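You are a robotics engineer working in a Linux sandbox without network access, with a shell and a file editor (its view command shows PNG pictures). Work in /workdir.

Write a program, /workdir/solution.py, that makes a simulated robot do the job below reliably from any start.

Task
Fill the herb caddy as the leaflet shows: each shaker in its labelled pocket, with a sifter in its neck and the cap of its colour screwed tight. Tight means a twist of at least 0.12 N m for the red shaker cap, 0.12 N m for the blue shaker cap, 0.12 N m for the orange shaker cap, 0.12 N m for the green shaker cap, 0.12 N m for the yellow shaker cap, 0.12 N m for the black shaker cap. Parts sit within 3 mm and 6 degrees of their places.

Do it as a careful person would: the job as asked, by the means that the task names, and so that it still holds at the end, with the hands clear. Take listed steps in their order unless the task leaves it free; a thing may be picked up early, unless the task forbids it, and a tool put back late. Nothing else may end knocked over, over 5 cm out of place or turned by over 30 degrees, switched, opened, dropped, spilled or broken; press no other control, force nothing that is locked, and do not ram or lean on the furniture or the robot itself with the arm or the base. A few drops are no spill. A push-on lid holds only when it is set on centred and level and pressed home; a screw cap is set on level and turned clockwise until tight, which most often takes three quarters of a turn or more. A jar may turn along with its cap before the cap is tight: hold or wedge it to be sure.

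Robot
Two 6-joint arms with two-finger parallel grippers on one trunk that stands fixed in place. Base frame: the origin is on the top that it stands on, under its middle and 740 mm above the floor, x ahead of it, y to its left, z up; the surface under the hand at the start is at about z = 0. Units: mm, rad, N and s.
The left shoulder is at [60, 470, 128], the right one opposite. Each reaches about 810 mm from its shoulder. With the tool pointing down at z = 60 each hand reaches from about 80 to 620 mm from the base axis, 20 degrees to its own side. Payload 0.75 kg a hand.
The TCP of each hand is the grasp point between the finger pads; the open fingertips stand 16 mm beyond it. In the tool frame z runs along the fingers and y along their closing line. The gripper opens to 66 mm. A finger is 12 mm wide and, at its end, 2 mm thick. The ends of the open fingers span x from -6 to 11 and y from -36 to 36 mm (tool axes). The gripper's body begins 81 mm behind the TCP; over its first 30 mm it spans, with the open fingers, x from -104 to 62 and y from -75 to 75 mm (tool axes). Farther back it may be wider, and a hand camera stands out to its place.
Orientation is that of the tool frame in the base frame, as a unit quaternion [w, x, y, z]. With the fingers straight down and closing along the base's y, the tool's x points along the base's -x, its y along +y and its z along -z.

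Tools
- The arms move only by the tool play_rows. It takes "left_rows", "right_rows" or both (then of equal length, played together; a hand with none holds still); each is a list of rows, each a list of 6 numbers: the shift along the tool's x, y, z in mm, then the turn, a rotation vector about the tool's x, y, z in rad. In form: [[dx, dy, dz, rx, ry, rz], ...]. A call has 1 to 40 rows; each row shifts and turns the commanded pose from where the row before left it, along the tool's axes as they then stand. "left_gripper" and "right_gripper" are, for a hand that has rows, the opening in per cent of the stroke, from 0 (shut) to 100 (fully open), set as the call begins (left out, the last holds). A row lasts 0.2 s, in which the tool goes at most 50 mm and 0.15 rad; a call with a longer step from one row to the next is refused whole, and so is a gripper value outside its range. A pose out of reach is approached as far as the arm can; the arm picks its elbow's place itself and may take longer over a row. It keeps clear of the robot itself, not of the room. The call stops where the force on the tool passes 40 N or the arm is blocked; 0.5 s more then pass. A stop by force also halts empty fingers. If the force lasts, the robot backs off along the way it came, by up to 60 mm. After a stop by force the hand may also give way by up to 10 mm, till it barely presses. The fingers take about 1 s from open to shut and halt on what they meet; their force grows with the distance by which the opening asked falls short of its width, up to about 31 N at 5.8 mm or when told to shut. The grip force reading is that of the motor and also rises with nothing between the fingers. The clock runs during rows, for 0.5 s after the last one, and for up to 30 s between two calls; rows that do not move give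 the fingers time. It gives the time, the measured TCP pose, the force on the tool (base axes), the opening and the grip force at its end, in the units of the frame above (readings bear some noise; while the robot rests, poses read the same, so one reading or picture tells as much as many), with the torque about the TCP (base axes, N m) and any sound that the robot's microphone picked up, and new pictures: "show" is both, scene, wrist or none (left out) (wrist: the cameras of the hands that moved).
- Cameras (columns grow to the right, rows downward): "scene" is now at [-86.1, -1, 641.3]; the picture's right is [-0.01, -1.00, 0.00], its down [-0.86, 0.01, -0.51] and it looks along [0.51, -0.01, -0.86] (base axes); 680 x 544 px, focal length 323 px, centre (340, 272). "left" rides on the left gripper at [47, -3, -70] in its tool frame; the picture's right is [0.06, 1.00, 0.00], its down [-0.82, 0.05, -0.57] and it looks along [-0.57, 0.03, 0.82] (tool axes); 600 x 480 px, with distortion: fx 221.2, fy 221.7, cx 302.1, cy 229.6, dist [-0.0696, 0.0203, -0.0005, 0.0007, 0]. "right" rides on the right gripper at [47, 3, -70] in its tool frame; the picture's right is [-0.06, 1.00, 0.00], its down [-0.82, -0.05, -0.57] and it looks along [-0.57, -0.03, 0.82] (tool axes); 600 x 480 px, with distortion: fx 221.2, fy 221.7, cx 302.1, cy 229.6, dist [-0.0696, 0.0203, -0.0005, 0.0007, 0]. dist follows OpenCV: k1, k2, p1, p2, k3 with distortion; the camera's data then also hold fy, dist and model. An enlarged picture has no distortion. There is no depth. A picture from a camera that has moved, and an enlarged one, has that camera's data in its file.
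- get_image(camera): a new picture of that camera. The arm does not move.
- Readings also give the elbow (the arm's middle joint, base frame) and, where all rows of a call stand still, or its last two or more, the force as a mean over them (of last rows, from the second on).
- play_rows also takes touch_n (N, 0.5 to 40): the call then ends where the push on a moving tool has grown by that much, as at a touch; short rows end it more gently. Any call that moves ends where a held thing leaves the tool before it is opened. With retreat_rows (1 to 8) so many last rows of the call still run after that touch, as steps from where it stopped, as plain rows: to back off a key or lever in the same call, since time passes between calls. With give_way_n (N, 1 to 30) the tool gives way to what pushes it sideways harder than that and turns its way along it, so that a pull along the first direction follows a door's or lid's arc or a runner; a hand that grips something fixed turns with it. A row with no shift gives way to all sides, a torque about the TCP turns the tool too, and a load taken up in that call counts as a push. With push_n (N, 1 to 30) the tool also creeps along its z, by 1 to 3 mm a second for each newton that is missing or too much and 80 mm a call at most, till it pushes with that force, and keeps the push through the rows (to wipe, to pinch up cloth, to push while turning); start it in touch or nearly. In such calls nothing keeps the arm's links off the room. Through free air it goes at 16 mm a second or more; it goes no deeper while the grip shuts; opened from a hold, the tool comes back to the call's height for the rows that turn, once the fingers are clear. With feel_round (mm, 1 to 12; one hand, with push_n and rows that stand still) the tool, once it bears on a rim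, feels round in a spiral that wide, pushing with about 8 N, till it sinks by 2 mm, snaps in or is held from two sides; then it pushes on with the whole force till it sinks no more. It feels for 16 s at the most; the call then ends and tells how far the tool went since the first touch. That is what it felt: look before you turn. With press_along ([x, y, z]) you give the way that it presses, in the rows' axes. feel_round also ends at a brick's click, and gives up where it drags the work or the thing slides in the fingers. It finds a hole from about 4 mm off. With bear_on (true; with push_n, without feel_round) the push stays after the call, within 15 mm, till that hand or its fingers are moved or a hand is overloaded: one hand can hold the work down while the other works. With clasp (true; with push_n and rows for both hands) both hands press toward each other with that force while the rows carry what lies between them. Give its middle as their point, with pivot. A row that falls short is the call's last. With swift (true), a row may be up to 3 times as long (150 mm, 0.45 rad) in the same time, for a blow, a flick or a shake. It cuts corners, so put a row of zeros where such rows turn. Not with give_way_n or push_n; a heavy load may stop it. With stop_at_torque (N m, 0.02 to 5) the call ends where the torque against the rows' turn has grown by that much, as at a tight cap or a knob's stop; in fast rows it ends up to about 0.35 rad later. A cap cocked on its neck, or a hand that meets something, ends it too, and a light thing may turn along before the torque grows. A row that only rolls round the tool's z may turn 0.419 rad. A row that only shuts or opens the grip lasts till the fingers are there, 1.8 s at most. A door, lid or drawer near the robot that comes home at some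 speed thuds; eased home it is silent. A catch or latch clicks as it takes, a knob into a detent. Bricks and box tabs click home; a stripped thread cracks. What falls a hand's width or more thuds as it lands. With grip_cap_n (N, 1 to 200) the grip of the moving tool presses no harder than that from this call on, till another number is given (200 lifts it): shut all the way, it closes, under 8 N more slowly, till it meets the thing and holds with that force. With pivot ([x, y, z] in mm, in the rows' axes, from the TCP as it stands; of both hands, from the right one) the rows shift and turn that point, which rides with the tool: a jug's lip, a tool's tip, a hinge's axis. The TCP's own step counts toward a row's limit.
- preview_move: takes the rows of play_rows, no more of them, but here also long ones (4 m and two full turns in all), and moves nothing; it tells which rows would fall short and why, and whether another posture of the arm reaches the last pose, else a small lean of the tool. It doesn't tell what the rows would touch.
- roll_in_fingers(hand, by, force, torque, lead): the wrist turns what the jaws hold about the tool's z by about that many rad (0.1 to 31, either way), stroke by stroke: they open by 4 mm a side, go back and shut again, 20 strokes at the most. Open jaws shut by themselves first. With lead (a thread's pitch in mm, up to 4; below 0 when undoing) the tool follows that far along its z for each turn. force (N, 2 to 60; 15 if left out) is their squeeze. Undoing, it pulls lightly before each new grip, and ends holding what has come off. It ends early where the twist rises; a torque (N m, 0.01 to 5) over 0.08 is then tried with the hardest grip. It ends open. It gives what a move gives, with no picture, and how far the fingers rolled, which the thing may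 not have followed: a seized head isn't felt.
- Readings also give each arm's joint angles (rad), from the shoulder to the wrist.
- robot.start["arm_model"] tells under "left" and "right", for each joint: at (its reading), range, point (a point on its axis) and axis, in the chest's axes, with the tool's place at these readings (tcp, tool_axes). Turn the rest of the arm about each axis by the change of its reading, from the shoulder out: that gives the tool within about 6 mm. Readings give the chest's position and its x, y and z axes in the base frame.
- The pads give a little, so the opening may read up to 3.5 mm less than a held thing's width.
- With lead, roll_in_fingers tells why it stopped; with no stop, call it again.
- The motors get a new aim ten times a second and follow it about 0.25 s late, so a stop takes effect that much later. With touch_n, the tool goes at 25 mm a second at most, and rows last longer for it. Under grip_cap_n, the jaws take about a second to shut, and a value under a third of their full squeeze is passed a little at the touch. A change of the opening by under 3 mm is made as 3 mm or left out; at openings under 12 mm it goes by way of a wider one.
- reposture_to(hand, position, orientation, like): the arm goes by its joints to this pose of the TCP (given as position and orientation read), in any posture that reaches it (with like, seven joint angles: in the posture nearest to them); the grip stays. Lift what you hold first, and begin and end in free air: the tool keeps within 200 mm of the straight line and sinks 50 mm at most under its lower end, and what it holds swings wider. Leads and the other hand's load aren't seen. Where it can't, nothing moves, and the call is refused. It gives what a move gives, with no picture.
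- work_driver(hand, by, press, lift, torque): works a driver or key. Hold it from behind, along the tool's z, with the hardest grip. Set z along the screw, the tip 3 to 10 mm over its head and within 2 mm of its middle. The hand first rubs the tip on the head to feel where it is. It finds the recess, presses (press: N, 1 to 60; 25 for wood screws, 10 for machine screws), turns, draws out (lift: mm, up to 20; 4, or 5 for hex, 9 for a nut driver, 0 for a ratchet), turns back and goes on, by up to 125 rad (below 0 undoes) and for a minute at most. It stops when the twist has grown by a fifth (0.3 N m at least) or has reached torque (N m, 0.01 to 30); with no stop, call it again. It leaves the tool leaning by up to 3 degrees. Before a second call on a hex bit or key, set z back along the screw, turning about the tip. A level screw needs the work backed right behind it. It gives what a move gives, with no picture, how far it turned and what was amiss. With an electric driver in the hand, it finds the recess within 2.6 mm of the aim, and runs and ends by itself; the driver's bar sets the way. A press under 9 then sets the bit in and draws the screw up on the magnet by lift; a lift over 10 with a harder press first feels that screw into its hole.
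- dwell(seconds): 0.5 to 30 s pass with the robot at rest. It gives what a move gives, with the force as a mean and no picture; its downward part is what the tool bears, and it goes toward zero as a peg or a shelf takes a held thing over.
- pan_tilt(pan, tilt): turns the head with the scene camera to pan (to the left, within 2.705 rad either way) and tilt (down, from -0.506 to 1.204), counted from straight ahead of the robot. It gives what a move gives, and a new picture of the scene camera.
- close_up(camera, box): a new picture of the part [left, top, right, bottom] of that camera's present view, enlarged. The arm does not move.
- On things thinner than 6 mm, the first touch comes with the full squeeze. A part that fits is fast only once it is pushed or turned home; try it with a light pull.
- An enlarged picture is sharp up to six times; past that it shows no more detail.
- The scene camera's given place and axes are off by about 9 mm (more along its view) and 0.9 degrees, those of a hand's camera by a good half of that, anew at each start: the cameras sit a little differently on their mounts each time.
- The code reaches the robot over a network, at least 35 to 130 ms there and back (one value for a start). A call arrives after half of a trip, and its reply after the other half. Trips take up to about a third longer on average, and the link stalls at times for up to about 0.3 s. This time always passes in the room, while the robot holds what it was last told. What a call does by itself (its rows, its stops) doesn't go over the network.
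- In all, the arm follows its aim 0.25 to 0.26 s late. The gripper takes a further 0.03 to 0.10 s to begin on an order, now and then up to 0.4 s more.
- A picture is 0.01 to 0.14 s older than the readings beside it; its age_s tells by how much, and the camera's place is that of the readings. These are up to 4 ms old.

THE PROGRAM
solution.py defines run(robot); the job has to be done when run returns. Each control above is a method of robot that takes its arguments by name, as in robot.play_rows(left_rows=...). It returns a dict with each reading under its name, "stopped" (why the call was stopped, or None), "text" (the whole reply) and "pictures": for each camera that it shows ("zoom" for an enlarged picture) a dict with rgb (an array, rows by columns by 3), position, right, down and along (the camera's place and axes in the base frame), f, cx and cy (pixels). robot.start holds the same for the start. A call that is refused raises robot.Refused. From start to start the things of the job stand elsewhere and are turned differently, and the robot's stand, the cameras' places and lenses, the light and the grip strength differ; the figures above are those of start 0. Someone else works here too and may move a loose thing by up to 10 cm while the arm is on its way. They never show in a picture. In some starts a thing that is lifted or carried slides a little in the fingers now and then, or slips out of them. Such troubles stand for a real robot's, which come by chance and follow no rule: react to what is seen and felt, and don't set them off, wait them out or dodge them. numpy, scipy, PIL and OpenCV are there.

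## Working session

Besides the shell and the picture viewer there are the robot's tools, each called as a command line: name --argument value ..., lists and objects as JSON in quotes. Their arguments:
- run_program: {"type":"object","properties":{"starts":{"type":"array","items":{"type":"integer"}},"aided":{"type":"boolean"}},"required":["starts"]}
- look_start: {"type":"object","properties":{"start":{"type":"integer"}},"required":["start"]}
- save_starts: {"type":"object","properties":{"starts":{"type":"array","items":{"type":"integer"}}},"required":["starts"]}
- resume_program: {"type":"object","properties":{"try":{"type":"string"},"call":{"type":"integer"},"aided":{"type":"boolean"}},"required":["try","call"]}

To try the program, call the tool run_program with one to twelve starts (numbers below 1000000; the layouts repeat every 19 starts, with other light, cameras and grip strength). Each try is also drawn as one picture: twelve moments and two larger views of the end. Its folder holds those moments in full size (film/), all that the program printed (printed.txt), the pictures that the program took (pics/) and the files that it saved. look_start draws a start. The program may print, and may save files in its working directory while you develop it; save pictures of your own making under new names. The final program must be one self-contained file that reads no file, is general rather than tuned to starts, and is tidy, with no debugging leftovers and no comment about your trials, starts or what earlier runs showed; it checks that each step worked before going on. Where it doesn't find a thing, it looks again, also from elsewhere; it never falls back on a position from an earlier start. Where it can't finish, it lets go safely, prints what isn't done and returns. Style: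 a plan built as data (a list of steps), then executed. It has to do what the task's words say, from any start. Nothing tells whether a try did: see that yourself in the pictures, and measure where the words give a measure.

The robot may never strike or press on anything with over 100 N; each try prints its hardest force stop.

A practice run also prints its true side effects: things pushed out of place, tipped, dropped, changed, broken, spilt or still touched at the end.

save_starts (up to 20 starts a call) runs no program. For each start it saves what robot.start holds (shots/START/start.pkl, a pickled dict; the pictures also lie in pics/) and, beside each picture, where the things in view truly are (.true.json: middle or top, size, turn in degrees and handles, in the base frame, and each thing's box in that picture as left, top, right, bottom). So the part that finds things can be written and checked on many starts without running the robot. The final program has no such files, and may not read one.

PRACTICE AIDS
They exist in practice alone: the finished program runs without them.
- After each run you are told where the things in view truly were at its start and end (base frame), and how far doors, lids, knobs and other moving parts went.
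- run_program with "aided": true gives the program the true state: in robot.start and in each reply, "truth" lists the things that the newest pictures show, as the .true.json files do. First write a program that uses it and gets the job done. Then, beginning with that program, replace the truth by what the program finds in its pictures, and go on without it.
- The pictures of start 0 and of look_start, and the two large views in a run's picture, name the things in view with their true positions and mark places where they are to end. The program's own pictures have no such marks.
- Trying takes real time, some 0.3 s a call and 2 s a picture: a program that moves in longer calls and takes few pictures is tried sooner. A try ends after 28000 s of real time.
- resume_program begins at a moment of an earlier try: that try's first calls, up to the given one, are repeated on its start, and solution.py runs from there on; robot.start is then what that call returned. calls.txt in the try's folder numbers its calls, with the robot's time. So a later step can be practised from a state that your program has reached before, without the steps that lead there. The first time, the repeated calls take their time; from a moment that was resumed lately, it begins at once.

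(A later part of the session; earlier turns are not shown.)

```bash
cd /workdir && cat src/p6_job.py
```

```text
# ------------------------------------------------------------------ the job

# Each part's way in: how far above its place the last look is taken and the rim is met, and how far
# past its place it is pressed.
Entry = namedtuple("Entry", "view rim press")
ENTRIES = {"shaker": Entry(40.0, CADDY_TOP - POCKET_FLOOR, 3.0), "sifter": Entry(32.0, SHAKER_TOP - NECK, 4.0),
           "cap": Entry(35.0, SIFTER_TOP, 4.0)}
EASY_REACH, WORKING_REACH, LONGEST_SLIDE = 549.0, 557.0, 42.0
# Twists as the wrist reads them, its own friction included; 0.12 N m is asked for.
FIRM, TIGHT = 0.18, 0.3
# How far the wrist rolls, and how far a tight cap is turned back to square its shaker in the pocket.
WRIST_STOP, POCKET_PLAY = 2.85, 0.125


class Job(Hands):
    """The steps of the plan; each can be called again after a trouble."""

    def __init__(self, robot):
        super().__init__(robot)
        self.slid = np.zeros(3)
        self.doubted = None
        self.tight = set()

    def reach_to(self, places):
        """How far the nearer arm has to reach to each place."""
        return np.min([arm.chain.radius(places) for arm in self.arms], 0)

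    # -- the caddy

    def best_slide(self):
        """The shift over bare table that brings the caddy's open pockets within easy reach."""
        pockets = np.array([self.pocket(colour)[:3, 3] for colour in POCKETS if colour not in self.tight])
        ring = grid(*[np.linspace(-half - 7, half + 7, 25) for half in CADDY_HALF])
        ring = carried(self.caddy, at_height(np.vstack([ring[0], ring[-1], ring[:, 0], ring[:, -1]]), 0))
        eye = self.overview.camera[:3, 3]

        def cost(shift):
            swept = np.vstack([ring + shift, ring + shift / 2])
            swept = swept[np.minimum(self.caddy_gap(swept), self.caddy_gap(swept + (eye - swept) * CADDY_TOP / eye[2])) > 4]
            blocked = shift.any() and not self.bare(swept).all()
            return 10 * max(self.reach_to(pockets + shift).max() - EASY_REACH, 0) + np.linalg.norm(shift) + 1e4 * blocked

        shifts = at_height(grid(np.arange(-42, 1, 3), np.arange(-42, 43, 3)).reshape(-1, 2), 0)
        return min((shift for shift in shifts if np.linalg.norm(self.slid + shift) <= LONGEST_SLIDE), key=cost)

    def draw_caddy_near(self):
        """Slides the caddy a little, if a pocket is beyond both arms' reach, by a wall or a shaker in it."""
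        if all(self.reach_to(self.pocket(colour)[:3, 3]) < WORKING_REACH for colour in POCKETS if colour not in self.tight):
            return
        shift = self.best_slide()
        if np.linalg.norm(shift) < 5:
            return
        if ("shaker", "red") in self.seated:
            handle = standing((*POCKETS["red"], POCKET_FLOOR + GRASPS["shaker"].height))
        else:
            handle = standing((*np.mean([POCKETS["red"], POCKETS["black"]], 0), CADDY_TOP - 13 + TIP))
        arm = self.use(self.nearer_arm(carried(self.caddy, handle[:3, 3])))
        own = min((0, np.pi), key=lambda own: abs(arm.chain.roll_for(self.caddy[:3, 3], yaw_of(self.caddy) + own)))
        handle = handle @ pointing_down(3 * heading(own), own)
        for height in (SAFE_HEIGHT + 20, handle[2, 3] + 30):
            arm.travel(raised(self.caddy @ handle, height), SAFE_HEIGHT, 56)
            self.check_caddy(arm)
        arm.move(self.caddy @ handle, speed=12)
        arm.grip(0)
        if not 33 < arm.opening < 46:
            raise Trouble("the fingers did not close on the caddy")
        before, tool = self.caddy, arm.tool
        lead = shift
        for _ in range(5):
            arm.move(shifted(tool, lead), speed=5, free=False)
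            left = shift - at_height(arm.tool[:3, 3] - tool[:3, 3], 0)
            if left @ shift < 2.5 * np.linalg.norm(shift):
                break
            lead = lead + 0.7 * left
        self.caddy = shifted(before, at_height(arm.tool[:3, 3] - tool[:3, 3], 0))
        self.slid += at_height(self.caddy[:3, 3] - before[:3, 3], 0)
        self.let_go(arm)
        self.check_caddy(arm)

    # -- bringing a part

    def locate(self, kind, colour):
        """The loose things that can serve as this part; looks again, then from the hands, if there is none."""
        colour = None if kind == "sifter" else colour
        for look in (list, self.survey, self.search):
            look()
            things = [thing for thing in self.loose if thing[:2] == (kind, colour)]
            if things:
                return things
        raise Trouble(f"no {kind} is to be found")

    def fetch(self, kind, colour):
        """Takes a part into a hand that reaches its pocket, by way of the table if it lies too far off."""
        self.draw_caddy_near()
        pocket = self.pocket(colour)[:3, 3]
        able = [arm for arm in self.arms if arm.chain.radius(pocket) < WORKING_REACH] or [self.nearer_arm(pocket)]

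        def taker(thing):
            arms = [arm for arm in able if arm.chain.radius(place_of(thing)) < PICKING_REACH]
            return min(arms or self.arms, key=lambda arm: arm.chain.radius(place_of(thing)))

        holder = next((arm for arm in self.arms if arm.held), None)
        if holder is None:
            things = self.locate(kind, colour)
            takers = [taker(thing) for thing in things]
            thing = min(things, key=lambda thing: (taker(thing) not in able, -takers.count(taker(thing)),
                                                   apart(place_of(thing), pocket)))
            holder = taker(thing)
            self.pick(holder, thing)
        for _ in range(3):
            if holder in able and not askew(holder.held):
                return self.use(holder)
            thing = self.set_down(holder, self.arms)
            holder = taker(thing)
            self.pick(holder, thing)
        raise Trouble(f"the {kind} cannot be brought to its place")

    # -- putting it in

    def seat_for(self, kind, colour):
        if kind == "shaker":
            return self.pocket(colour)
        return standing(carried(self.caddy @ self.seated["shaker", colour], NECK * UP))

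    def check_shaker(self, arm, colour):
        """Measures where a shaker stands in its pocket, if enough of it shows."""
        shaker = self.caddy @ self.seated["shaker", colour]
        view = self.towards(arm, arm.look(carried(shaker, 1.2 * body_of("shaker"))), shaker[:3, 3])
        fit = find_near(view, "shaker", colour, shaker, 2, IN_POCKET)
        if fit is not None:
            seat = inverse(self.caddy) @ fit.pose
            self.seated["shaker", colour] = standing(at_height(seat[:3, 3], POCKET_FLOOR), yaw_of(seat))

    def insert(self, arm, colour):
        """Lowers the held part into its place, and keeps hold of it."""
        kind = arm.held.kind
        place = self.seat_for(kind, colour)
        yaw = self.carry(arm, place, ENTRIES[kind].view, place[:3, 3] - self.caddy[:3, 3])
        for attempt in range(4):
            self.check_caddy(arm)
            if kind != "shaker":
                self.check_shaker(arm, colour)
            self.check_held(arm)
            place = self.seat_for(kind, colour)
            if self.lower(arm, place, self.wind_up(arm) if kind == "cap" else yaw, feel=attempt > 0):
                self.seated[kind, colour] = inverse(self.caddy) @ standing(place[:3, 3], yaw_of(arm.tool @ arm.held.pose))
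                return
            arm.relax()
            arm.move(raised(arm.tool, self.holding(arm, place, yaw, ENTRIES[kind].view)[2, 3]), speed=10, free=False)
            arm.move(self.holding(arm, place, yaw, ENTRIES[kind].view))
        raise Trouble(f"the {kind} does not go in")

    def lower(self, arm, place, yaw, feel):
        """Centres the held part over the rim and lets it in, if need be by feeling round; True if it is home."""
        entry, foot = ENTRIES[arm.held.kind], arm.held.pose[:3, 3]

        def below(height):
            here = (arm.tool @ arm.held.pose)[:3, 3]
            return here[2] < place[2, 3] + height and apart(here, place[:3, 3]) < 4

        hover = self.holding(arm, place, yaw, entry.rim + 4)
        arm.move(hover, speed=10)
        arm.settle(hover, foot, level=0.6)
        arm.settle(self.holding(arm, place, yaw, entry.rim - 7), foot, tries=1, free=False)
        if feel and not below(entry.rim - 3):
            arm.let_feel(arm.rows([STILL] * 3, push_n=10, feel_round=3))
            arm.relax()
        if not below(entry.rim - 3):
            return False
        arm.move(self.holding(arm, place, yaw, -entry.press), speed=6, free=False)
        if arm.held.kind != "shaker":
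            self.check_held(arm)
        return below(3.5)

    def confirm(self, arm, kind, colour):
        """Looks whether a part that has been let go sits in its place; missed there twice, it counts as loose."""
        seen = self.fit_caddy(arm, arm.look(), on_table(self.caddy), NEAR_BY)
        self.caddy = self.caddy if seen is None else seen
        place = self.caddy @ self.seated[kind, colour]
        try:
            seen = self.sight(arm, Thing(kind, colour, place), 10, STANDING if kind == "shaker" else LYING).pose
            if apart(seen[:3, 3], place[:3, 3]) > 4 or seen[2, 3] > place[2, 3] + 3.5:
                raise Trouble(f"the {kind} does not sit in its place")
        except Trouble:
            if self.doubted == (kind, colour):
                del self.seated[kind, colour]
                self.tight.discard(colour)
            self.doubted = (kind, colour) if (kind, colour) in self.seated else None
            self.seek_caddy(arm)
            raise
        return seen

    def put_in(self, kind, colour):
        if (kind, colour) not in self.seated:
            arm = self.fetch(kind, colour)
            self.insert(arm, colour)
            self.let_go(arm)
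        else:
            arm = self.hover_over(colour)
        self.confirm(arm, kind, colour)

    def hover_over(self, colour):
        pocket = self.pocket(colour)[:3, 3]
        arm = self.use(self.nearer_arm(pocket))
        roll = np.clip(arm.chain.roll_for(pocket, bearing(pocket - self.caddy[:3, 3])), -FULL_ROLL, FULL_ROLL)
        yaw = bearing(pocket - arm.chain.shoulder) + roll
        arm.travel(pointing_down(at_height(pocket, SAFE_HEIGHT), yaw), SAFE_HEIGHT, STROKE)
        return arm

    # -- screwing a cap

    def wind_up(self, arm):
        """Rolls the free hand back as far as it goes; gives its heading."""
        arm.roll(-FULL_ROLL - arm.wrist, 0.35)
        return yaw_of(arm.tool)

    def nip_up(self, arm):
        """Turns on in small steps, reading the twist at rest; True once it is well over what is asked."""
        firm = 0
        for step in range(16):
            if arm.wrist > WRIST_STOP + 0.06 or step > 5 and not firm:
                break
            arm.roll(0.025, 0.025)
            firm += arm.twist > FIRM
            if firm >= (2 if arm.twist > TIGHT else 8):
                return True
        return False

    def twist(self, arm, colour):
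        """Turns a gripped cap until it is tight or the wrist can go no farther, and lets go of it."""
        for _ in range(5):
            if arm.wrist > WRIST_STOP - 0.05 or not fingers_on(arm, "cap"):
                break
            arm.roll(min(3.8, WRIST_STOP - arm.wrist), 0.1, THREAD_PITCH, stop_at_torque=0.1)
            if (arm.reply["stopped"] or arm.twist > FIRM) and self.nip_up(arm):
                self.tight.add(colour)
                arm.roll(-POCKET_PLAY, 0.05)
                break
        self.let_go(arm)

    def screw_on(self, colour):
        if ("cap", colour) not in self.seated:
            arm = self.fetch("cap", colour)
            self.insert(arm, colour)
            arm.held = None
            self.twist(arm, colour)
        else:
            arm = self.hover_over(colour)
        for _ in range(4):
            seen = self.confirm(arm, "cap", colour)
            if colour in self.tight:
                return
            self.close_on(arm, Thing("cap", colour, standing(seen[:3, 3])), self.wind_up(arm))
            self.twist(arm, colour)
        raise Trouble("the cap does not get tight")

    # -- troubles and the end

    def recover(self):
        """Frees the hands of all but a thing that is still held, and looks at everything anew."""
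        for arm in self.arms:
            if arm.held and fingers_on(arm, arm.held.kind):
                arm.move(raised(arm.tool, SAFE_HEIGHT - TIP + arm.load[:, 2].max()), speed=20, free=False)
            else:
                self.let_go(arm)
        self.survey()

    def finish(self):
        """Leaves both hands empty and clear of the work."""
        for arm in self.arms:
            if arm.held:
                self.set_down(arm, [arm])
            self.park(arm)


ORDER = ("orange", "red", "green", "blue", "black", "yellow")
Step = namedtuple("Step", "words action arguments")
PLAN = ([Step("find the caddy and its parts", Job.survey, ())]
        + [Step(f"calibrate the {side} arm", Job.calibrate, (side,)) for side in ("right", "left")]
        + [Step("look for any part that the head did not find", Job.search, ())]
        + [Step(f"stand the {colour} shaker in its pocket", Job.put_in, ("shaker", colour)) for colour in ORDER]
        + [Step(f"put a sifter in the {colour} shaker", Job.put_in, ("sifter", colour)) for colour in ORDER]
        + [Step(f"screw the {colour} cap tight", Job.screw_on, (colour,)) for colour in ORDER]
        + [Step("clear the hands", Job.finish, ())])
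ATTEMPTS = 5


def carry_out(job, step):
    """Tries a step, again after each trouble; True once it has worked."""
    for attempt in range(ATTEMPTS):
        try:
            if attempt:
                job.recover()
            step.action(job, *step.arguments)
            return True
        except (Trouble, job.robot.Refused) as trouble:
            print(f"{step.words}: {trouble}")
    return False


def run(robot):
    job = Job(robot)
    for number, step in enumerate(PLAN):
        if not carry_out(job, step):
            carry_out(job, PLAN[-1])
            print("Not done: " + "; ".join(step.words for step in PLAN[number:-1]))
            return
    print("The caddy is filled.")
```

```bash
cd /workdir && cat dev/head.py dev/full.py dev/build.sh dev/e14.py; ls; ls runs 2>/dev/null | tail -20
```

```text
# ---- dev only
import sys, pickle, time as _time
np.set_printoptions(precision=1, suppress=True, linewidth=200)
class Rec:
    def __init__(s, robot):
        s._r=robot; s.start=robot.start; s.Refused=robot.Refused; s.n=0; s.truth=robot.start.get('truth'); s.t=0; s.log=open('moves.txt','w',buffering=1); s.jl=open('joints.pkl','wb')
    def __getattr__(s,name):
        f=getattr(s._r,name)
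        def g(**k):
            if s.n>1800: raise SystemExit('call cap')
            r=f(**k); s.n+=1
            if name in('get_image','close_up') and k['camera']!='scene' and s.n<40:
                print('keys',[a for a in r if 'joint' in a],file=s.log)
            if r.get('truth'):
                s.truth=r['truth']
            s.t=r.get('time',s.t)
            side=k.get('hand') or ('left' if 'left_rows' in k else 'right' if 'right_rows' in k else None)
            if side and name!='preview_move':
                rows=k.get(side+'_rows',[]); o={a:b for a,b in k.items() if not a.endswith('_rows') and a not in('hand','position','orientation','like')}
                snd=[(a,b) for a,b in r.items() if 'sound' in a or 'heard' in a]
                print(s.n,s.t,name[:4],side,len(rows),o,r[side+'_position'],'q7',r[side+'_joint angles'][6],'F',r[side+'_wrist_force'],'Mz',r[side+'_moment'][2],'op',r[side+'_opening'],r[side+'_grasp_force'],r['stopped'] or '',snd or '',file=s.log)
                if 'feel_round' in k: print('    FEEL',s.n,[l for l in r['text'].split('\n') if 'touch' in l or 'felt' in l][:1])
                if r['stopped'] and 'stop_at_torque' not in k or snd: print('    !!',s.n,r['stopped'],snd)
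            return r
        return g
def tr(robot,name): return [t for t in (robot.truth or []) if name in t['name']]
def deg(a): return np.round(np.degrees(a),2)
def ps(T): return '%s y%.1f t%.1f'%(T[:3,3],np.degrees(yaw_of(T)),np.degrees(tilt_of(T)))
def err(a,T): return np.round(way_between(T,a.tool)*[1,1,1,57.3,57.3,57.3],1)
def dump_state(b,name,step=None):
    robot=ROBOT
    d={k:v for k,v in b.__dict__.items() if k not in('robot','arms','loose','overview')}
    d=dict(own=d,step=step,call=robot.n+robot.base,start={k:v for k,v in robot.start0.items() if k!='truth'},loose=[tuple(t) for t in b.loose],overview=b.overview and {**b.overview.__dict__,'maps':{},'image':b.overview.image.astype('f2')},
           arms=[dict(errors=a.chain.errors,aim=a.aim,lag=a.lag,lost=a.lost,held=a.held and tuple(a.held),gains=a.gains,joints=a.joints,opening=a.opening) for a in b.arms])
    pickle.dump(d,open(name+'.pkl','wb'))
def load_state(robot,path):
    d=pickle.load(open(path,'rb')); robot.start=robot.start0=d['start']; b=Job(robot); robot.base=d.get('call',0)
    b.__dict__.update(d.get('own') or {k:d[k] for k in('levelling','caddy','seated')}); b.loose=[Thing(*t) for t in d['loose']]
    b.overview=View.__new__(View); b.overview.__dict__.update(d['overview']); b.overview.image=b.overview.image.astype('f4')
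    for a,x in zip(b.arms,d['arms']):
        a.chain.errors=x.pop('errors'); h=x.pop('held'); a.__dict__.update(x); a.held=h and Thing(*h)
    return b,d.get('step')
def _save_fit(view,kind,colour,guess,within,doubt,f):
    pickle.dump(dict(kind=kind,colour=colour,guess=guess,within=within,doubt=doubt,fit=f and tuple(f),view={**view.__dict__,'maps':{},'image':view.image.clip(0,255).astype('u1'),'clear':view.clear.astype('u1')}),open('fit_%04d_%s.pkl'%(ROBOT.n,kind),'wb'))
def _wrap():
    global find_near
    inner=find_near
    def find_near(view,kind,colour,guess,within,doubt):
        f=inner(view,kind,colour,guess,within,doubt)
        if kind!='caddy' or f is None:
            print('      see',kind,colour,'w%d'%within,'NONE' if f is None else '%s s%.2f n%d'%(way_between(guess,f.pose)*[1,1,1,57.3,57.3,57.3],f.seen,f.count),'#%d'%ROBOT.n)
            if f is None or f.seen<.62 or np.linalg.norm(way_between(guess,f.pose)[:3])>(3 if within<10 else 12): _save_fit(view,kind,colour,guess,within,doubt,f)
        return f
    def trace_(cls,name,after=None):
        fn=getattr(cls,name)
        def w(self,*a,**k):
            n=ROBOT.n; old=copy.copy(self.__dict__); r=fn(self,*a,**k)
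            print('   ',name,after(self,old,r,*a) if after else '','#%d-%d'%(n,ROBOT.n)); return r
        setattr(cls,name,w)
    trace_(Bench,'check_caddy',lambda s,o,r,a:way_between(o['caddy'],s.caddy)[[0,1,2,5]]*[1,1,1,57.3])
    trace_(Bench,'seek_caddy',lambda s,o,r,a:ps(s.caddy))
    trace_(Bench,'check_held',lambda s,o,r,a:ps(a.held.pose)+' p%.0f'%np.degrees(pitch_of(a.held.pose)))
    trace_(Bench,'search',lambda s,o,r:s.missing())
    trace_(Bench,'survey',lambda s,o,r:(s.missing(),[(t.kind,t.colour,str(place_of(t)),round(np.degrees(slant_of(t.pose)))) for t in s.loose if slant_of(t.pose)>.04]))
    trace_(Bench,'examine',lambda s,o,r,a,t:(str(place_of(r[0])),'slant %.0f'%np.degrees(slant_of(r[0].pose))))
    trace_(Hands,'turning_place',lambda s,o,r,a:r)
    trace_(Hands,'touch_down',lambda s,o,r,a,t:(str(place_of(r)),'slant %.0f'%np.degrees(slant_of(r.pose)),'pitch %.0f'%np.degrees(pitch_of(a.held.pose)),str(err(a,t))))
    trace_(Hands,'pick',lambda s,o,r,a,t:(a.side,t.kind,t.colour,ps(t.pose),a.opening))
    trace_(Hands,'set_down',lambda s,o,r,*a:ps(r.pose))
    trace_(Job,'best_slide',lambda s,o,r:(r,s.reach_to(np.array([s.pocket(c)[:3,3] for c in POCKETS])).max(),s.reach_to(np.array([s.pocket(c)[:3,3]+r for c in POCKETS])).max()))
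    trace_(Job,'lower',lambda s,o,r,a,p,y:(r,str(way_between(p,a.tool@a.held.pose)[:5]*[1,1,1,57,57]),'r%.0f'%a.chain.radius(p[:3,3])))
    trace_(Job,'twist',lambda s,o,r,a,c:('TIGHT' if c in s.tight else 'loose','%.2f'%a.wrist))
    trace_(Job,'confirm',lambda s,o,r,a,k,c:ps(inverse(s.pocket(c))@r))
_wrap()
def _wrap2():
    inner=Arm.rows
    def rows(self,rows,opening=None,**o):
        before=self.joints.copy(); r=inner(self,rows,opening,**o); s=self.side
        pickle.dump(dict(n=ROBOT.n,side=s,aim=self.aim.copy(),before=before,joints=self.joints.copy(),lag=self.lag.copy(),lost=self.lost,held=self.held and self.held.kind,rows=len(rows),o=o,stopped=r['stopped'],
            F=r[s+'_wrist_force'],M=r[s+'_moment'],J=self.chain.forward(self.joints)[1],T=self.chain.forward(self.joints)[0],raw=np.array(r[s+'_joint angles'])[JOINTS],read=read_pose(r,s),Traw=self.chain.forward(np.array(r[s+'_joint angles'])[JOINTS])[0],elbow=r[s+'_elbow']),ROBOT.jl); ROBOT.jl.flush()
        return r
    Arm.rows=rows
_wrap2()
def begin(robot):
    global ROBOT
    ROBOT=Rec(robot); ROBOT.start0=ROBOT.start; ROBOT.base=0; sys.stdout=open('out.txt','w',buffering=1); return ROBOT
def go(job,first=0,last=99):
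    t0=_time.time()
    for i,step in list(enumerate(PLAN))[first:last]:
        print('STEP',i,step.words,'call',ROBOT.n+ROBOT.base,'t',ROBOT.t,'real %.0f'%(_time.time()-t0))
        if i: dump_state(job,'state_%02d'%i,i)
        if not carry_out(job,step):
            print('FAILED',step.words); carry_out(job,PLAN[-1]); return
        if i==0: print('  caddy',ps(job.caddy),'loose',len(job.loose))
    dump_state(job,'state_end',i+1); print('DONE call',ROBOT.n+ROBOT.base,'t',ROBOT.t,'real %.0f'%(_time.time()-t0))
def run(robot):
    robot=begin(robot); go(Job(robot))
#!/bin/bash
cd /workdir
python3 - "$@" <<'P'
import sys,glob
parts=[open(f).read().strip('\n') for f in sorted(glob.glob('src/p*.py'))]
if len(sys.argv)>1: parts+=[open('dev/head.py').read()]+[open(f).read() for f in sys.argv[1:]]
open('solution.py','w').write('\n\n\n'.join(parts)+'\n')
P
python3 -m py_compile solution.py && wc -l solution.py
def upset(job,n_jars,n_caps,n_sifters):
    seed=int(abs(job.caddy[0,3]*100))%100000; rng=np.random.default_rng(seed)
    jars=[t for t in job.loose if t.kind=='shaker']; caps=[t for t in job.loose if t.kind=='cap']; sif=[t for t in job.loose if t.kind=='sifter' and job.reach_to(t.pose[:3,3])>200]
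    todo=[jars[i] for i in rng.permutation(len(jars))[:n_jars]]+[caps[i] for i in rng.permutation(len(caps))[:n_caps]]+[sif[i] for i in rng.permutation(len(sif))[:n_sifters]]
    used=[]
    for th in todo:
        arm=job.nearer_arm(th.pose[:3,3])
        try:
            job.pick(arm,th)
            for k in range(400):
                p=np.array([rng.uniform(200,440),rng.uniform(60,330)*arm.mirror[1],0])
                if 260<arm.chain.radius(p)<480 and job.caddy_gap(p)>25 and all(apart(p,u)>85 for u in used) and all(apart(p,t.pose[:3,3])>55 for t in job.loose): break
            used.append(p)
            az=bearing(p-arm.chain.shoulder); tilt=(rng.uniform(.55,.7) if th.kind=='shaker' else rng.uniform(1.1,1.35))*rng.choice([-1,1])
            z=(100 if th.kind=='shaker' else 120)
            T=arm.chain.from_polar([az,arm.chain.radius(p),z,tilt,0,rng.uniform(-2,2)])
            arm.move(raised(arm.tool,170)); arm.move(raised(T,190),T); arm.held=None; arm.grip(66); arm.move(raised(T,190)); arm.move(pointing_down(at_height(p,190),az))
            print('dropped',th.kind,th.colour,p,'tilt',tilt)
        except Trouble as t:
            print('trouble',t); job.let_go(arm)
def odd(job):
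    truth={}
    for z in ZONES:
        job.scene(z)
        for t in ROBOT.truth or []: truth[t['name'],tuple(t['centre'])]=t
    print('TRUTH',[(t['name'],t['centre'],t['tilt']) for t in truth.values() if ('shaker' in t['name'] or 'sifter' in t['name']) and t['tilt']>5])
def run(robot):
    robot=begin(robot); job=Job(robot); go(job,0,4)
    upset(job,2,2,2); job.survey(); odd(job); job.search(); dump_state(job,'state_up'); print('CALL',robot.n)
    right_all(job)
def right_all(job):
    for th in [t for t in job.loose if slant_of(t.pose)>.1 or t.kind=='cap']:
        if not any(th is t for t in job.loose): continue
        arm=job.use(job.nearer_arm(place_of(th))); print('RIGHT',th.kind,th.colour,place_of(th),deg(slant_of(th.pose)))
        try:
            if slant_of(th.pose)<.1:
                arm.travel(raised(grasp_of(th,job.best_yaw(arm,th)),SAFE_HEIGHT),SAFE_HEIGHT,56); job.forget(th); th=job.examine(arm,th)[0]; job.loose.append(th)
                if slant_of(th.pose)<.3: continue
            job.pick(arm,th); t=job.set_down(arm,[arm])
        except Trouble as t:
            print('TROUBLE',t)
            for a in job.arms: job.let_go(a)
    for a in job.arms: job.park(a)
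    odd(job)
__pycache__
all_true.txt
dev
pics
runs
shots
solution.py
src
start0
025_start5
026_start0
026_start12
026_start3
026_start4
026_start9
027_start9
028_start9
029_start9
030_start0
030_start1
030_start10
030_start5
030_start7
030_start8
031_start2
032_start2
033_start0
033_start5
033_start7
```

```bash
cd /workdir && sed -n 1,290p src/p2_vision.py
```

```text
# ------------------------------------------------------------------ pictures

TABLE_RGB = np.array([200.0, 175.0, 135.0])
# hue, its tolerance, least saturation
TINTS = {"red": (0, 10, 0.42), "orange": (25, 7, 0.58), "yellow": (51, 7, 0.55),
         "green": (128, 26, 0.25), "blue": (218, 16, 0.42)}


def hsv_of(rgb):
    flat = np.ascontiguousarray(rgb, np.float32).reshape(1, -1, 3) / 255
    return np.moveaxis(cv2.cvtColor(flat, cv2.COLOR_RGB2HSV).reshape(np.shape(rgb)), -1, 0)


def likeness(kind, rgb):
    """How much each colour is of a kind, from 0 to 1."""
    if kind == "any":
        return np.ones(np.shape(rgb)[:-1])
    if kind.startswith("not "):
        return 1 - likeness(kind[4:], rgb)
    hue, saturation, value = hsv_of(rgb)

    def near(middle, tolerance):
        return ramp(-np.abs(wrapped(hue - middle, 360)), -1.6 * tolerance, -0.8 * tolerance)

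    if kind == "black":
        return ramp(-value, -0.5, -0.4) * ramp(-saturation * value, -0.13, -0.09)
    if kind == "white":
        return ramp(-saturation, -0.25, -0.15) * ramp(value, 0.2, 0.3)
    if kind == "wood":
        return (near(38, 11) * ramp(saturation, 0.13, 0.2) * ramp(-saturation, -0.72, -0.62)
                * ramp(value, 0.25, 0.35))
    middle, tolerance, least = TINTS[kind]
    return near(middle, tolerance) * ramp(saturation, least - 0.05, least + 0.08) * ramp(value, 0.1, 0.16)


def meeting(inner, outer, within, beyond):
    """How well the colours on the two sides of an edge are of the kinds expected there."""
    if inner in ("dark", "bright"):
        rise = np.log((beyond.mean(-1) + 8) / (within.mean(-1) + 8))
        return ramp(rise if inner == "dark" else -rise, 0.05, 0.3)
    return likeness(inner, within) * likeness(outer, beyond)


def balance_of(rgb):
    """The gains that give the wood in a picture its standard colour; None if little wood shows."""
    some = rgb[::4, ::4].astype(np.float32)
    hue, saturation, value = hsv_of(some)
    wood = (hue > 20) & (hue < 70) & (saturation > 0.1) & (saturation < 0.55) & (value > 0.3) & (value < 0.97)
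    return TABLE_RGB / np.median(some[wood], 0) if wood.mean() > 0.06 else None


def camera_pose(picture):
    u, _, v = np.linalg.svd(np.array([picture["right"], picture["down"], picture["along"]], float).T)
    return pose(u @ v, picture["position"])


class View:
    """A colour-balanced picture, its camera's pose, and a mask of what is known to be in the way."""

    def __init__(self, picture, camera, gains):
        raw = np.asarray(picture["rgb"], np.float32)
        self.image = raw * np.asarray(gains, np.float32)
        glare = ramp(raw.min(2, keepdims=True), 205, 240)
        self.image += glare * (self.image.max(2, keepdims=True) - self.image)
        self.focal = np.array([picture["f"], picture.get("fy", picture["f"])], float)
        self.centre = np.array([picture["cx"], picture["cy"]], float) - 0.5
        self.distortion = picture.get("dist")
        self.camera = camera
        self.size = np.array(self.image.shape[1::-1])
        self.clear = np.ones(self.image.shape[:2], np.float32)
        self.maps = {}

    def pixels_of(self, local):
        """Pixels of points given in the camera's frame."""
        flat = local[..., :2] / np.maximum(local[..., 2:], 1.0)
        if self.distortion is not None:
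            k1, k2, p1, p2, k3 = self.distortion
            x, y = np.moveaxis(np.clip(flat, -4, 4), -1, 0)
            r2 = np.minimum(x * x + y * y, 4.5)
            k = 1 + r2 * (k1 + r2 * (k2 + r2 * k3))
            flat = np.stack([x * k + 2 * p1 * x * y + p2 * (r2 + 2 * x * x),
                             y * k + p1 * (r2 + 2 * y * y) + 2 * p2 * x * y], -1)
        return np.clip(flat * self.focal + self.centre, -20000, 20000)

    def pixels(self, points):
        return self.pixels_of(carried(inverse(self.camera), points))

    def sample(self, pixels, image=None):
        image = self.image if image is None else image
        flat = pixels.reshape(-1, 2).astype(np.float32)
        rows = np.vstack([flat, np.zeros((512 - len(flat) % 512, 2), np.float32)]).reshape(-1, 512, 2)
        values = cv2.remap(image, rows, None, cv2.INTER_LINEAR, borderMode=cv2.BORDER_CONSTANT)
        return values.reshape((-1,) + image.shape[2:])[:len(flat)].reshape(pixels.shape[:-1] + image.shape[2:])

    def share(self, kind, points):
        """How much the picture shows this kind of colour at each point."""
        if kind not in self.maps:
            self.maps[kind] = likeness(kind, cv2.GaussianBlur(self.image, (0, 0), 0.7)).astype(np.float32)
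        pixels = self.pixels(points)
        return self.sample(pixels, self.maps[kind]) * self.sample(pixels, self.clear)

    def shows(self, points):
        return self.sample(self.pixels(points), self.clear) > 0.99

    def without(self, bodies):
        """The same view with convex bodies, each given by points, masked."""
        view = copy.copy(self)
        view.clear = self.clear.copy()
        for points in bodies:
            local = carried(inverse(self.camera), points)
            if local[:, 2].min() > 3:
                hull = cv2.convexHull(np.round(self.pixels_of(local)).astype(np.int32))
                cv2.fillConvexPoly(view.clear, hull, 0)
                cv2.polylines(view.clear, [hull], True, 0, 5)
        return view

    def box_round(self, points):
        """The part of the picture that holds these points, as close_up takes it."""
        pixels = self.pixels(points).reshape(-1, 2)
        low, high = np.clip(pixels.min(0), 0, self.size - 20), np.clip(pixels.max(0), 20, self.size)
        return [int(low[0]), int(low[1]), int(np.ceil(high[0])), int(np.ceil(high[1]))]


# ------------------------------------------------------------------ outlines

# Points on an edge, its direction there, a direction to its outer side, the colours on both sides.
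Edge = namedtuple("Edge", "points along out inner outer")


def circle(radius, z, count=40):
    out = heading(np.arange(count) * 2 * np.pi / count)
    return radius * out + z * UP, out


def rounded_square(half, corner, z):
    """Points round a square with round corners, and their outward normals."""
    straight = half - corner
    bend = heading(np.radians([15, 35, 55, 75]))
    side = np.array([[half, y, 0] for y in np.linspace(-straight, straight, 11)])
    points = np.vstack([side, [straight, straight, 0] + corner * bend])
    out = np.vstack([np.tile([1.0, 0, 0], (len(side), 1)), bend])
    quarters = [turn(k * np.pi / 2 * UP).T for k in range(4)]
    return np.vstack([points @ q for q in quarters]) + z * UP, np.vstack([out @ q for q in quarters])


def facing(points, out, eye):
    """The cosine between a wall's normal and the way to the eye."""
    way = eye - points
    return np.sum(out * way, 1) / np.linalg.norm(way, axis=1)


def flanks(points, out, eye, heights, inner, outer):
    """The two upright edges along which a wall of this cross-section ends for the eye."""
    across = np.cross(UP, eye) / max(np.hypot(*eye[:2]), 1e-6)
    way = points[:, :2] - eye[:2]
    angle = np.arctan2(way @ across[:2], way @ -eye[:2] / max(np.hypot(*eye[:2]), 1e-6))
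    if np.ptp(angle) > 2.2:
        return []
    ends = [angle.argmin(), angle.argmax()]
    return [Edge(at_height(points[i], 0) + np.outer(heights, UP), np.tile(UP, (len(heights), 1)),
                 np.tile(out[i], (len(heights), 1)), inner, outer) for i in ends]


def caddy_outline(eye, colour=None):
    edges = []
    for name, pocket in POCKETS.items():
        rim = ([(x, s * LABEL_HALF[1], 0, s) for s in (-1, 1) for x in np.linspace(-26, 26, 14)]
               + [(s * LABEL_HALF[0], y, s, 0) for s in (-1, 1) for y in np.linspace(-6, 6, 6)])
        rim = np.array(rim, float)
        out = at_height(rim[:, 2:], 0)
        edges.append(Edge(at_height(rim[:, :2] + pocket + LABEL_SHIFT, CADDY_TOP),
                          np.cross(UP, out), out, name, "wood"))
    return edges


def shaker_outline(eye, colour):
    """The band's edges where it faces the eye, and the herbs: their top from above, their foot from the side."""
    sides = ("dark", "bright") if colour == "black" else (colour, "not " + colour)
    points, out = rounded_square(SHAKER_HALF, SHAKER_CORNER, 0)
    along = np.cross(UP, out)
    edges = flanks(points, out, eye, np.linspace(BAND[0] + 3, BAND[1] - 3, 8), *sides)
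    for z, way in zip(BAND, (-UP, UP)):
        seen = facing(points + z * UP, out, eye) > 0.1
        edges.append(Edge(points[seen] + z * UP, along[seen], np.tile(way, (seen.sum(), 1)), *sides))
    if eye[2] - HERB_TOP < 0.6 * np.hypot(*eye[:2]):
        points = rounded_square(HERB_HALF, HERB_CORNER, HERB_FOOT)[0]
        seen = facing(points, out, eye) * np.sign(eye[2] - HERB_FOOT) > 0.1
        sides = ("dark", "bright") if colour == "black" else ("any", "any")
        return [*edges, *flanks(points, out, eye, np.linspace(HERB_FOOT + 3, BAND[0] - 3, 6), *sides),
                Edge(points[seen], along[seen], np.tile(-UP, (seen.sum(), 1)), *sides)]
    seen = np.abs(facing(points + BAND[1] * UP, out, eye) + 0.14) < 0.14
    edges.append(Edge(points[seen] + BAND[1] * UP, along[seen], out[seen], "dark", "bright"))
    points, out = rounded_square(HERB_HALF, HERB_CORNER, HERB_TOP)
    seen = facing(points, out, eye) > -0.25
    return edges + [Edge(points[seen], along[seen], out[seen], "bright", "dark")]


def ring(radius, z, count, seen, rise, inner, outer):
    """The part of a circle that `seen` picks by its points and normals; `rise` tips its outer side up."""
    points, out = circle(radius, z, count)
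    picked = seen(points, out)
    return Edge(points[picked], np.cross(UP, out[picked]), out[picked] + rise * UP, inner, outer)


def rim_outline(eye, radius, top, bevel, inner, outer, count):
    """A disc's bevelled rim: its silhouette, and the bevel's lower edge where the wall faces the eye."""
    if eye[2] < top:
        return [ring(radius - bevel / 2, top - bevel / 4, count, lambda *wall: facing(*wall, eye) > 0.05, 1, inner, outer)]
    rim, out = circle(radius, top - bevel, count)
    near = facing(rim, out, eye)
    rim += np.where(facing(rim, out + UP, eye)[:, None] < 0, bevel * (UP - out), 0)
    return [Edge(points[seen], np.cross(UP, out[seen]), way[seen], inner, beyond) for points, seen, way, beyond
            in ((rim, near < 0, out, outer), (rim - bevel / 6 * out, near > 0.08, out - UP, "any"))]


def underside_outline(eye, radius, z, count, inner, outer):
    """The silhouette of a disc's lower edge."""
    side = np.sign(eye[2] - z)
    return ring(radius, z, count, lambda *wall: side * facing(*wall, eye) > 0.05, -1, inner, outer)


def mouth_outline(eye, radius, count):
    """The edge between a hollow's shadow and the bright rim round it, if the eye looks into it."""
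    return ring(radius, 0, count, lambda points, out: points[:, 2] > eye[2], 0, "dark", "bright")


def sifter_outline(eye, colour=None):
    points, out = circle(HOLE_RADIUS, SIFTER_TOP - PLATE * (eye[2] < SIFTER_TOP), 10)
    points = (np.vstack([np.zeros(3), circle(HOLE_RING, 0, 6)[0]])[:, None] + points).reshape(-1, 3)
    out = np.tile(out, (7, 1))
    edges = rim_outline(eye, SIFTER_RADIUS, SIFTER_TOP, SIFTER_BEVEL, "white", "any", 32)
    if eye[2] - SIFTER_TOP > 0.4 * np.hypot(*eye[:2]):
        return [Edge(points, np.cross(UP, out), out, "any", "white"), *edges]
    seen = apart(points + (eye - points) * points[:, 2:] / np.maximum(points[:, 2:] - eye[2], 1), np.zeros(2)) < PLUG_BORE - 1
    return [Edge(points[seen], np.cross(UP, out[seen]), out[seen], "any", "white"), *edges,
            underside_outline(eye, SIFTER_RADIUS, PLUG_TOP, 32, "white", "any"),
            underside_outline(eye, PLUG_RADIUS, 0, 32, "white", "any"), mouth_outline(eye, PLUG_BORE, 32)]


def cap_outline(eye, colour):
    sides = (colour, "not " + colour)
    return [*flanks(*circle(CAP_RADIUS, 0, 72), eye, np.linspace(3, CAP_TOP - 4, 6), *sides),
            underside_outline(eye, CAP_RADIUS, 0, 72, *sides), mouth_outline(eye, CAP_BORE, 48),
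            *rim_outline(eye, CAP_RADIUS, CAP_TOP, CAP_BEVEL, *sides, 72)]


Kind = namedtuple("Kind", "outline top width symmetry")
KINDS = {"caddy": Kind(caddy_outline, CADDY_TOP, 2 * CADDY_HALF[0], 2 * np.pi),
         "shaker": Kind(shaker_outline, SHAKER_TOP, 2 * SHAKER_HALF, np.pi / 2),
         "sifter": Kind(sifter_outline, SIFTER_TOP, 2 * SIFTER_RADIUS, np.pi / 3),
         "cap": Kind(cap_outline, CAP_TOP, 2 * CAP_RADIUS, None)}


def body_of(kind):
    """Points that span a thing, in its own frame."""
    if kind == "caddy":
        return np.vstack([at_height(grid([-1, 1], [-1, 1]).reshape(-1, 2) * CADDY_HALF, z) for z in (0, CADDY_TOP)])
    if kind == "shaker":
        return np.vstack([rounded_square(SHAKER_HALF, SHAKER_CORNER, z)[0] for z in (0, 64)]
                         + [circle(18, SHAKER_TOP, 16)[0]])
    if kind == "sifter":
        return np.vstack([circle(PLUG_RADIUS, 0, 24)[0]] + [circle(SIFTER_RADIUS, z, 24)[0] for z in (PLUG_TOP, SIFTER_TOP)])
    return np.vstack([circle(CAP_RADIUS, z, 24)[0] for z in (0, CAP_TOP)])


# ------------------------------------------------------------------ fitting an outline

# seen: the share of the edge points in view that were found; count: how many that is;
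# firmness: the information that the picture gave on a nudge of the pose.
Fit = namedtuple("Fit", "pose seen count firmness")


def trace(view, T, edge, reach):
    """Looks across an edge, `reach` mm to each side, for where its two colours meet."""
    points = carried(T, edge.points)
    here = view.pixels(points)
    along = view.pixels(points + 0.1 * edge.along @ T[:3, :3].T) - here
    normal = along[:, ::-1] * [1, -1] / (np.linalg.norm(along, axis=1, keepdims=True) + 1e-9)
    normal *= np.sign(np.sum(normal * (view.pixels(points + 0.1 * edge.out @ T[:3, :3].T) - here), 1))[:, None]
    scale = view.focal[0] / max(np.mean(carried(inverse(view.camera), points)[:, 2]), 20.0)
    span = max(reach * scale, 1.5)
    step = max(0.5, span / 24)
    side = int(np.ceil(max(1.5, 0.45 * scale) / step))
    half = int(np.ceil(span / step))
    offsets = step * np.arange(-half - side - 2, half + side + 3)
    across = here[:, None] + offsets[None, :, None] * normal[:, None]
    colours, clear = view.sample(across), view.sample(across, view.clear) > 0.99
    change = np.linalg.norm(np.gradient(colours, axis=1), axis=2)
    at = np.arange(side + 2, len(offsets) - side - 2)
    merit = (meeting(edge.inner, edge.outer, colours[:, at - side], colours[:, at + side])
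```

```bash
cd /workdir && sed -n 290,545p src/p2_vision.py
```

```text
    merit = (meeting(edge.inner, edge.outer, colours[:, at - side], colours[:, at + side])
             * clear[:, at - side] * clear[:, at + side]
             * (change[:, at] >= change[:, at - 1]) * (change[:, at] >= change[:, at + 1]))
    jump = np.linalg.norm(colours[:, at + side] - colours[:, at - side], axis=2)
    score = merit * np.minimum(jump, 50) * (1 - 0.5 * (offsets[at] / (span + step)) ** 2)
    best, rows = score.argmax(1), np.arange(len(points))
    peak = at[best][:, None] + np.arange(-2, 3)
    weight = change[rows[:, None], peak] ** 2 + 1e-6
    offset = np.sum(weight * offsets[peak], 1) / weight.sum(1)
    found = (merit[rows, best] > 0.25) & (jump[rows, best] > 10)
    middle = len(offsets) // 2
    visible = clear[:, middle - side] & clear[:, middle + side]
    return here + offset[:, None] * normal, normal, found, visible, np.full(len(points), scale)


def fit_outline(view, kind, colour, guess, doubt, reaches):
    """Fits a thing's pose to its edges, looking for them ever nearer to where they are expected.

    doubt gives how far the pose may lie from the guess, as a nudge in the thing's own frame.
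    """
    T, prior = guess, np.diag(1 / np.asarray(doubt, float) ** 2)
    for reach in reaches:
        edges = KINDS[kind].outline(carried(inverse(T), view.camera[:3, 3]), colour)
        traces = [(edge.points,) + trace(view, T, edge, reach) for edge in edges if len(edge.points)]
        points, target, normal, found, visible, scale = (np.concatenate(part) for part in zip(*traces))
        if found.sum() < 8:
            return Fit(guess, 0.0, 0, np.zeros((6, 6)))

        def misses(at):
            return np.sum((target - view.pixels(carried(at, points))) * normal, 1)

        for _ in range(3):
            miss = misses(T)
            steps = np.diag([0.02] * 3 + [0.0004] * 3)
            slope = np.stack([(miss - misses(T @ nudge(step))) / step.sum() for step in steps], 1)
            noise = np.maximum(0.4, 0.12 * scale)
            spread = max(1.0, 1.2 * np.median(np.abs(miss / noise)[found]))
            weight = found / (1 + (miss / noise / spread / 2.5) ** 2) ** 2 / (noise * spread) ** 2
            weight *= min(1.0, 40 / found.sum())
            firmness = slope.T @ (slope * weight[:, None])
            pull = prior @ nudge_of(inverse(guess) @ T)
            T = T @ nudge(np.linalg.solve(firmness + prior, slope.T @ (weight * miss) - pull))
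    good = found & (np.abs(misses(T)) < np.maximum(0.9, 0.45 * scale))
    return Fit(T, good.sum() / max(visible.sum(), good.sum(), 1), int(good.sum()), firmness)


# ------------------------------------------------------------------ finding things

def peaks(score, places, least, spacing, most):
    """The indices of the best scores that lie at least `spacing` apart."""
    order = np.argsort(-score, axis=None)[:4000]
    order = order[score.ravel()[order] > least]
    flat, chosen = places.reshape(-1, places.shape[-1]), []
    while len(order) and len(chosen) < most:
        chosen.append(order[0])
        order = order[np.hypot(*(flat[order, :2] - flat[order[0], :2]).T) > spacing]
    return chosen


def spot_caddy(view, colour, low, high, foot):
    """Rough poses of the caddy: where labels of the right colours lie in bare wood."""
    cell, border = 2, 70
    places = grid(np.arange(low[0] - cell * border, high[0] + cell * border, cell),
                  np.arange(low[1] - cell * border, high[1] + cell * border, cell))
    maps = {kind: cv2.blur(view.share(kind, at_height(places, foot + CADDY_TOP)), (3, 3)) for kind in (*POCKETS, "wood")}
    inner = places[border:-border, border:-border]

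    def layer(kind, offset):
        i, j = border + np.round(offset / cell).astype(int)
        return maps[kind][i:i + inner.shape[0], j:j + inner.shape[1]]

    yaws = np.radians(np.arange(0, 360, 4))
    scores = []
    for yaw in yaws:
        rotation, score = turn(yaw * UP)[:2, :2], 0
        for name, pocket in POCKETS.items():
            for x in (-22, 0, 22):
                middle = pocket + LABEL_SHIFT + [x, 0]
                ink = sum(layer(name, rotation @ (middle + [0, y])) for y in (-5, 5))
                wood = np.minimum(*(layer("wood", rotation @ (middle + [0, y])) for y in (-11, 11)))
                score = score + ink * (0.2 + wood)
        scores.append(score)
    best, score = np.argmax(scores, 0), np.max(scores, 0)
    return [standing(at_height(inner.reshape(-1, 2)[i], foot), yaws[best.ravel()[i]])
            for i in peaks(score, inner, max(2.0, 0.6 * score.max()), 30, 3)]


def spot_shaker(view, colour, low, high, foot):
    """Rough poses of a shaker: where its band shows on the faces that are turned to the camera."""
    places = at_height(grid(np.arange(low[0], high[0], 3), np.arange(low[1], high[1], 3)).reshape(-1, 2), foot)
    way = view.camera[:3, 3] - places
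    front = places + SHAKER_HALF * heading(np.arctan2(way[:, 1], way[:, 0]))
    places = places[sum(view.share(colour, front + z * UP) for z in (BAND[0] + 4, BAND[1] - 4)) > 1]
    if not len(places):
        return []
    yaws = np.radians(np.arange(0, 90, 10))
    points, out = (part[::2] for part in rounded_square(SHAKER_HALF, SHAKER_CORNER, 0))
    herbs = 0.5 if colour == "black" else -1
    layers = ((BAND[0] - 4, herbs), (BAND[0] + 3, 1), (BAND[1] - 3, 1), (BAND[1] + 5, herbs))
    scores = []
    for yaw in yaws:
        wall, normal = (part @ turn(yaw * UP).T for part in (points, out))
        wall = places[:, None] + wall
        way = view.camera[:3, 3] - wall - np.mean(BAND) * UP
        slant = np.sum(way * normal, 2) / np.linalg.norm(way, axis=2)
        front, behind = ramp(slant, 0.05, 0.4), slant < 0.1
        band = sum(weight * view.share(colour, wall + z * UP) for z, weight in layers)
        beyond = 1 - view.share("not " + colour, wall + 4 * normal + BAND[1] * UP)
        scores.append(np.sum(band * front, 1) / (front.sum(1) + 1) / (2 + max(2 * herbs, 0))
                      - np.sum(beyond * behind, 1) / (behind.sum(1) + 1))
    best, score = np.argmax(scores, 0), np.max(scores, 0)
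    return [standing(places[i], yaws[best[i]] + twist) for i in peaks(score, places, 0.2, 6, 8) for twist in (0, np.pi / 4)]


def spot_sifter(view, colour, low, high, foot):
    """Rough poses of sifters: where the pattern of holes shows in white."""
    cell, half = 0.7, 17
    places = grid(np.arange(low[0] - 12, high[0] + 12, cell), np.arange(low[1] - 12, high[1] + 12, cell))
    points = at_height(places, foot + SIFTER_TOP)
    rgb = cv2.GaussianBlur(view.sample(view.pixels(points)), (0, 0), 0.6)
    plate = cv2.medianBlur(np.clip(0.8 * rgb, 0, 255).astype(np.uint8), 13)
    spots = np.minimum(np.linalg.norm(0.8 * rgb - plate, axis=2), 40).astype(np.float32)
    patch = grid(*[cell * np.arange(-half, half + 1)] * 2)
    yaws = np.radians(np.arange(0, 60, 7.5))
    scores = []
    for yaw in yaws:
        holes = np.vstack([np.zeros(3), HOLE_RING * heading(yaw + np.arange(6) * np.pi / 3)])[:, :2]
        pattern = 1 - ramp(np.linalg.norm(patch[:, :, None] - holes, axis=3).min(2), 1.3, 3.0)
        scores.append(cv2.matchTemplate(spots, pattern.astype(np.float32), cv2.TM_CCOEFF_NORMED))
    inner = np.s_[half:-half, half:-half]
    white = cv2.blur(view.share("white", points), (2 * half, 2 * half))[inner]
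    best, score = np.argmax(scores, 0), np.max(scores, 0) * ramp(white, 0.3, 0.55)
    return [standing(at_height(places[inner].reshape(-1, 2)[i], foot), yaws[best.ravel()[i]])
            for i in peaks(score, places[inner], 0.5, 25, 12)]


def spot_cap(view, colour, low, high, foot):
    """Rough poses of a cap: where a disc of its colour ends on the side away from the camera."""
    places = at_height(grid(np.arange(low[0], high[0], 2), np.arange(low[1], high[1], 2)).reshape(-1, 2), foot)
    places = places[view.share(colour, places + CAP_TOP * UP) > 0.5]
    if not len(places):
        return []
    disc = np.vstack([circle(18, CAP_TOP, 16)[0], circle(9, CAP_TOP, 6)[0]])
    away = places - view.camera[:3, 3]
    beyond = 26 * heading(np.arctan2(away[:, 1], away[:, 0])[:, None] + np.radians(np.arange(-100, 101, 20)))
    score = (view.share(colour, places[:, None] + disc).mean(1)
             - view.share(colour, places[:, None] + beyond + CAP_TOP * UP).mean(1))
    return [standing(places[i]) for i in peaks(score, places, 0.5, 25, 4)]


SPOTTERS = {"caddy": spot_caddy, "shaker": spot_shaker, "sifter": spot_sifter, "cap": spot_cap}
LEAST_SEEN = {"caddy": 0.45, "shaker": 0.48, "sifter": 0.6, "cap": 0.45}
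# A thing that slants by more than this has fallen over.
LEANING = 0.45


def find(view, kind, colour, low, high, doubt, foot=2.0, guess=None):
    """Fits of the things of this kind that stand between two corners, the clearest first.

    A guess is tried as well, and gives the height and the tilt that the fits are drawn to.
    """
    reaches = (1.5, 1.2, 1, 0.8) if kind == "sifter" else (5, 4, 3, 2, 1.2, 0.8)
    roughs = [] if guess is not None and slant_of(guess) > LEANING else SPOTTERS[kind](view, colour, low, high, foot)
    if guess is not None:
        roughs = [guess] + [like(guess, rough, KINDS[kind].symmetry) for rough in roughs]
    fits = [fit_outline(view, kind, colour, rough, doubt, reaches) for rough in roughs]
    return sorted((fit for fit in fits if fit.seen >= LEAST_SEEN[kind] and fit.count >= 20), key=clarity, reverse=True)


def clarity(fit):
    return fit.seen * np.sqrt(fit.count)


def backing(fit):
    return fit.seen * fit.count


def like(guess, rough, symmetry):
    """The guess, moved to a rough place and turned to the nearest match of its heading."""
    twist = wrapped(yaw_of(rough) - yaw_of(guess), symmetry) if symmetry else 0.0
    return pose(guess[:3, :3] @ turn(twist * UP), at_height(rough[:3, 3], guess[2, 3]))


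def find_near(view, kind, colour, guess, within, doubt):
    """The clearest fit of a thing that is thought to be within some mm of a pose, or None."""
    place = guess[:3, 3]
    fits = find(view, kind, colour, place[:2] - within, place[:2] + within, doubt, place[2], guess)
    return fits[0] if fits else None


# ------------------------------------------------------------------ things that have fallen over

SLANTS = {"shaker": (20, 45, 70, 90, 110), "sifter": (25, 55, 90, 125, 155, 180), "cap": (25, 55, 90, 125, 155, 180)}


def middle_of(kind, T):
    return carried(T, KINDS[kind].top / 2 * UP)


def bottom_of(kind, T):
    return carried(T, body_of(kind))[:, 2].min()


def resting(kind, rotation, place, floor):
    """The pose of a thing, so turned, with its middle over a place and its lowest point on a floor."""
    T = pose(rotation)
    return pose(rotation, at_height(place - middle_of(kind, T), floor - bottom_of(kind, T)))


def agreement(view, kind, colour, T, shifts):
    """How well the picture shows a thing's outline at this pose, for each of some shifts."""
    scores = []
    for edge in KINDS[kind].outline(carried(inverse(T), view.camera[:3, 3]), colour):
        within, beyond = (view.pixels(carried(T, edge.points + side * edge.out) + shifts[:, None]) for side in (-2, 2))
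        if len(edge.points):
            within, beyond, clear = view.sample(within), view.sample(beyond), view.sample(within, view.clear)
            jump = ramp(np.linalg.norm(within - beyond, axis=2), 10, 40)
            scores.append(clear * jump * meeting(edge.inner, edge.outer, within, beyond))
    return np.hstack(scores).mean(1)


def right_way_round(view, T):
    """A lying shaker's pose, or that pose turned end for end: its herbs reach on from the band to its foot."""
    front = heading(bearing(carried(inverse(T), view.camera[:3, 3])))

    def colours(offsets):
        spots = grid(np.arange(-12, 13, 2), np.mean(BAND) + np.asarray(offsets)).reshape(-1, 2)
        points = carried(T, 16 * front + spots[:, :1] * np.cross(UP, front) + spots[:, 1:] * UP)
        return np.log(view.sample(view.pixels(points)) + 10)

    def herb_share(side):
        change = colours(side * np.arange(26, 34)) - np.median(colours([-18, -16, 16, 18]), 0)
        return np.mean(ramp(-np.linalg.norm(3 * change - 2 * change.mean(1, keepdims=True), axis=1), -0.4, -0.1))

    return T if herb_share(-1) > herb_share(1) else T @ about(np.mean(BAND) * UP, turn([np.pi, 0, 0]))


def find_fallen(view, kind, colour, low, high, doubt, foot=2.0):
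    """Fits of things of this kind that lie or lean between two corners, the best backed first."""
    places = at_height(grid(np.arange(low[0], high[0], 3), np.arange(low[1], high[1], 3)), foot + KINDS[kind].top / 2)
    blots = cv2.blur(view.share(colour or "white", places), (9, 9))
    if kind == "sifter":
        grey = np.log(view.sample(view.pixels(places)).mean(-1) + 10)
        blots *= ramp(cv2.blur(np.abs(cv2.Laplacian(grey, -1)), (7, 7)), 0.0, 0.4)
    shifts = at_height(grid(*[np.arange(-15, 16, 2.5)] * 2).reshape(-1, 2), 0)
    fits = []
    for i in peaks(blots, places, 0.3, 25, 8):
        for slant in np.radians(SLANTS[kind]):
            roughs = [resting(kind, turn(yaw * UP) @ turn([0, slant, 0]), places.reshape(-1, 3)[i], foot)
                      for yaw in np.radians(np.arange(0, 360 if np.sin(slant) > 0.1 else 60, 15))]
            scores = np.array([agreement(view, kind, colour, T, shifts) for T in roughs])
            for k in np.argsort(-scores.max(1))[:3]:
                T = fit_outline(view, kind, colour, shifted(roughs[k], shifts[scores[k].argmax()]), doubt, (3, 2.5, 2)).pose
                T = right_way_round(view, T) if kind == "shaker" and slant_of(T) > 0.9 else T
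                fits.append(fit_outline(view, kind, colour, T, doubt, (2, 1.5, 1.2, 0.8)))
    return sorted((fit for fit in fits if fit.seen >= 0.58 and fit.count >= 40), key=backing, reverse=True)
```

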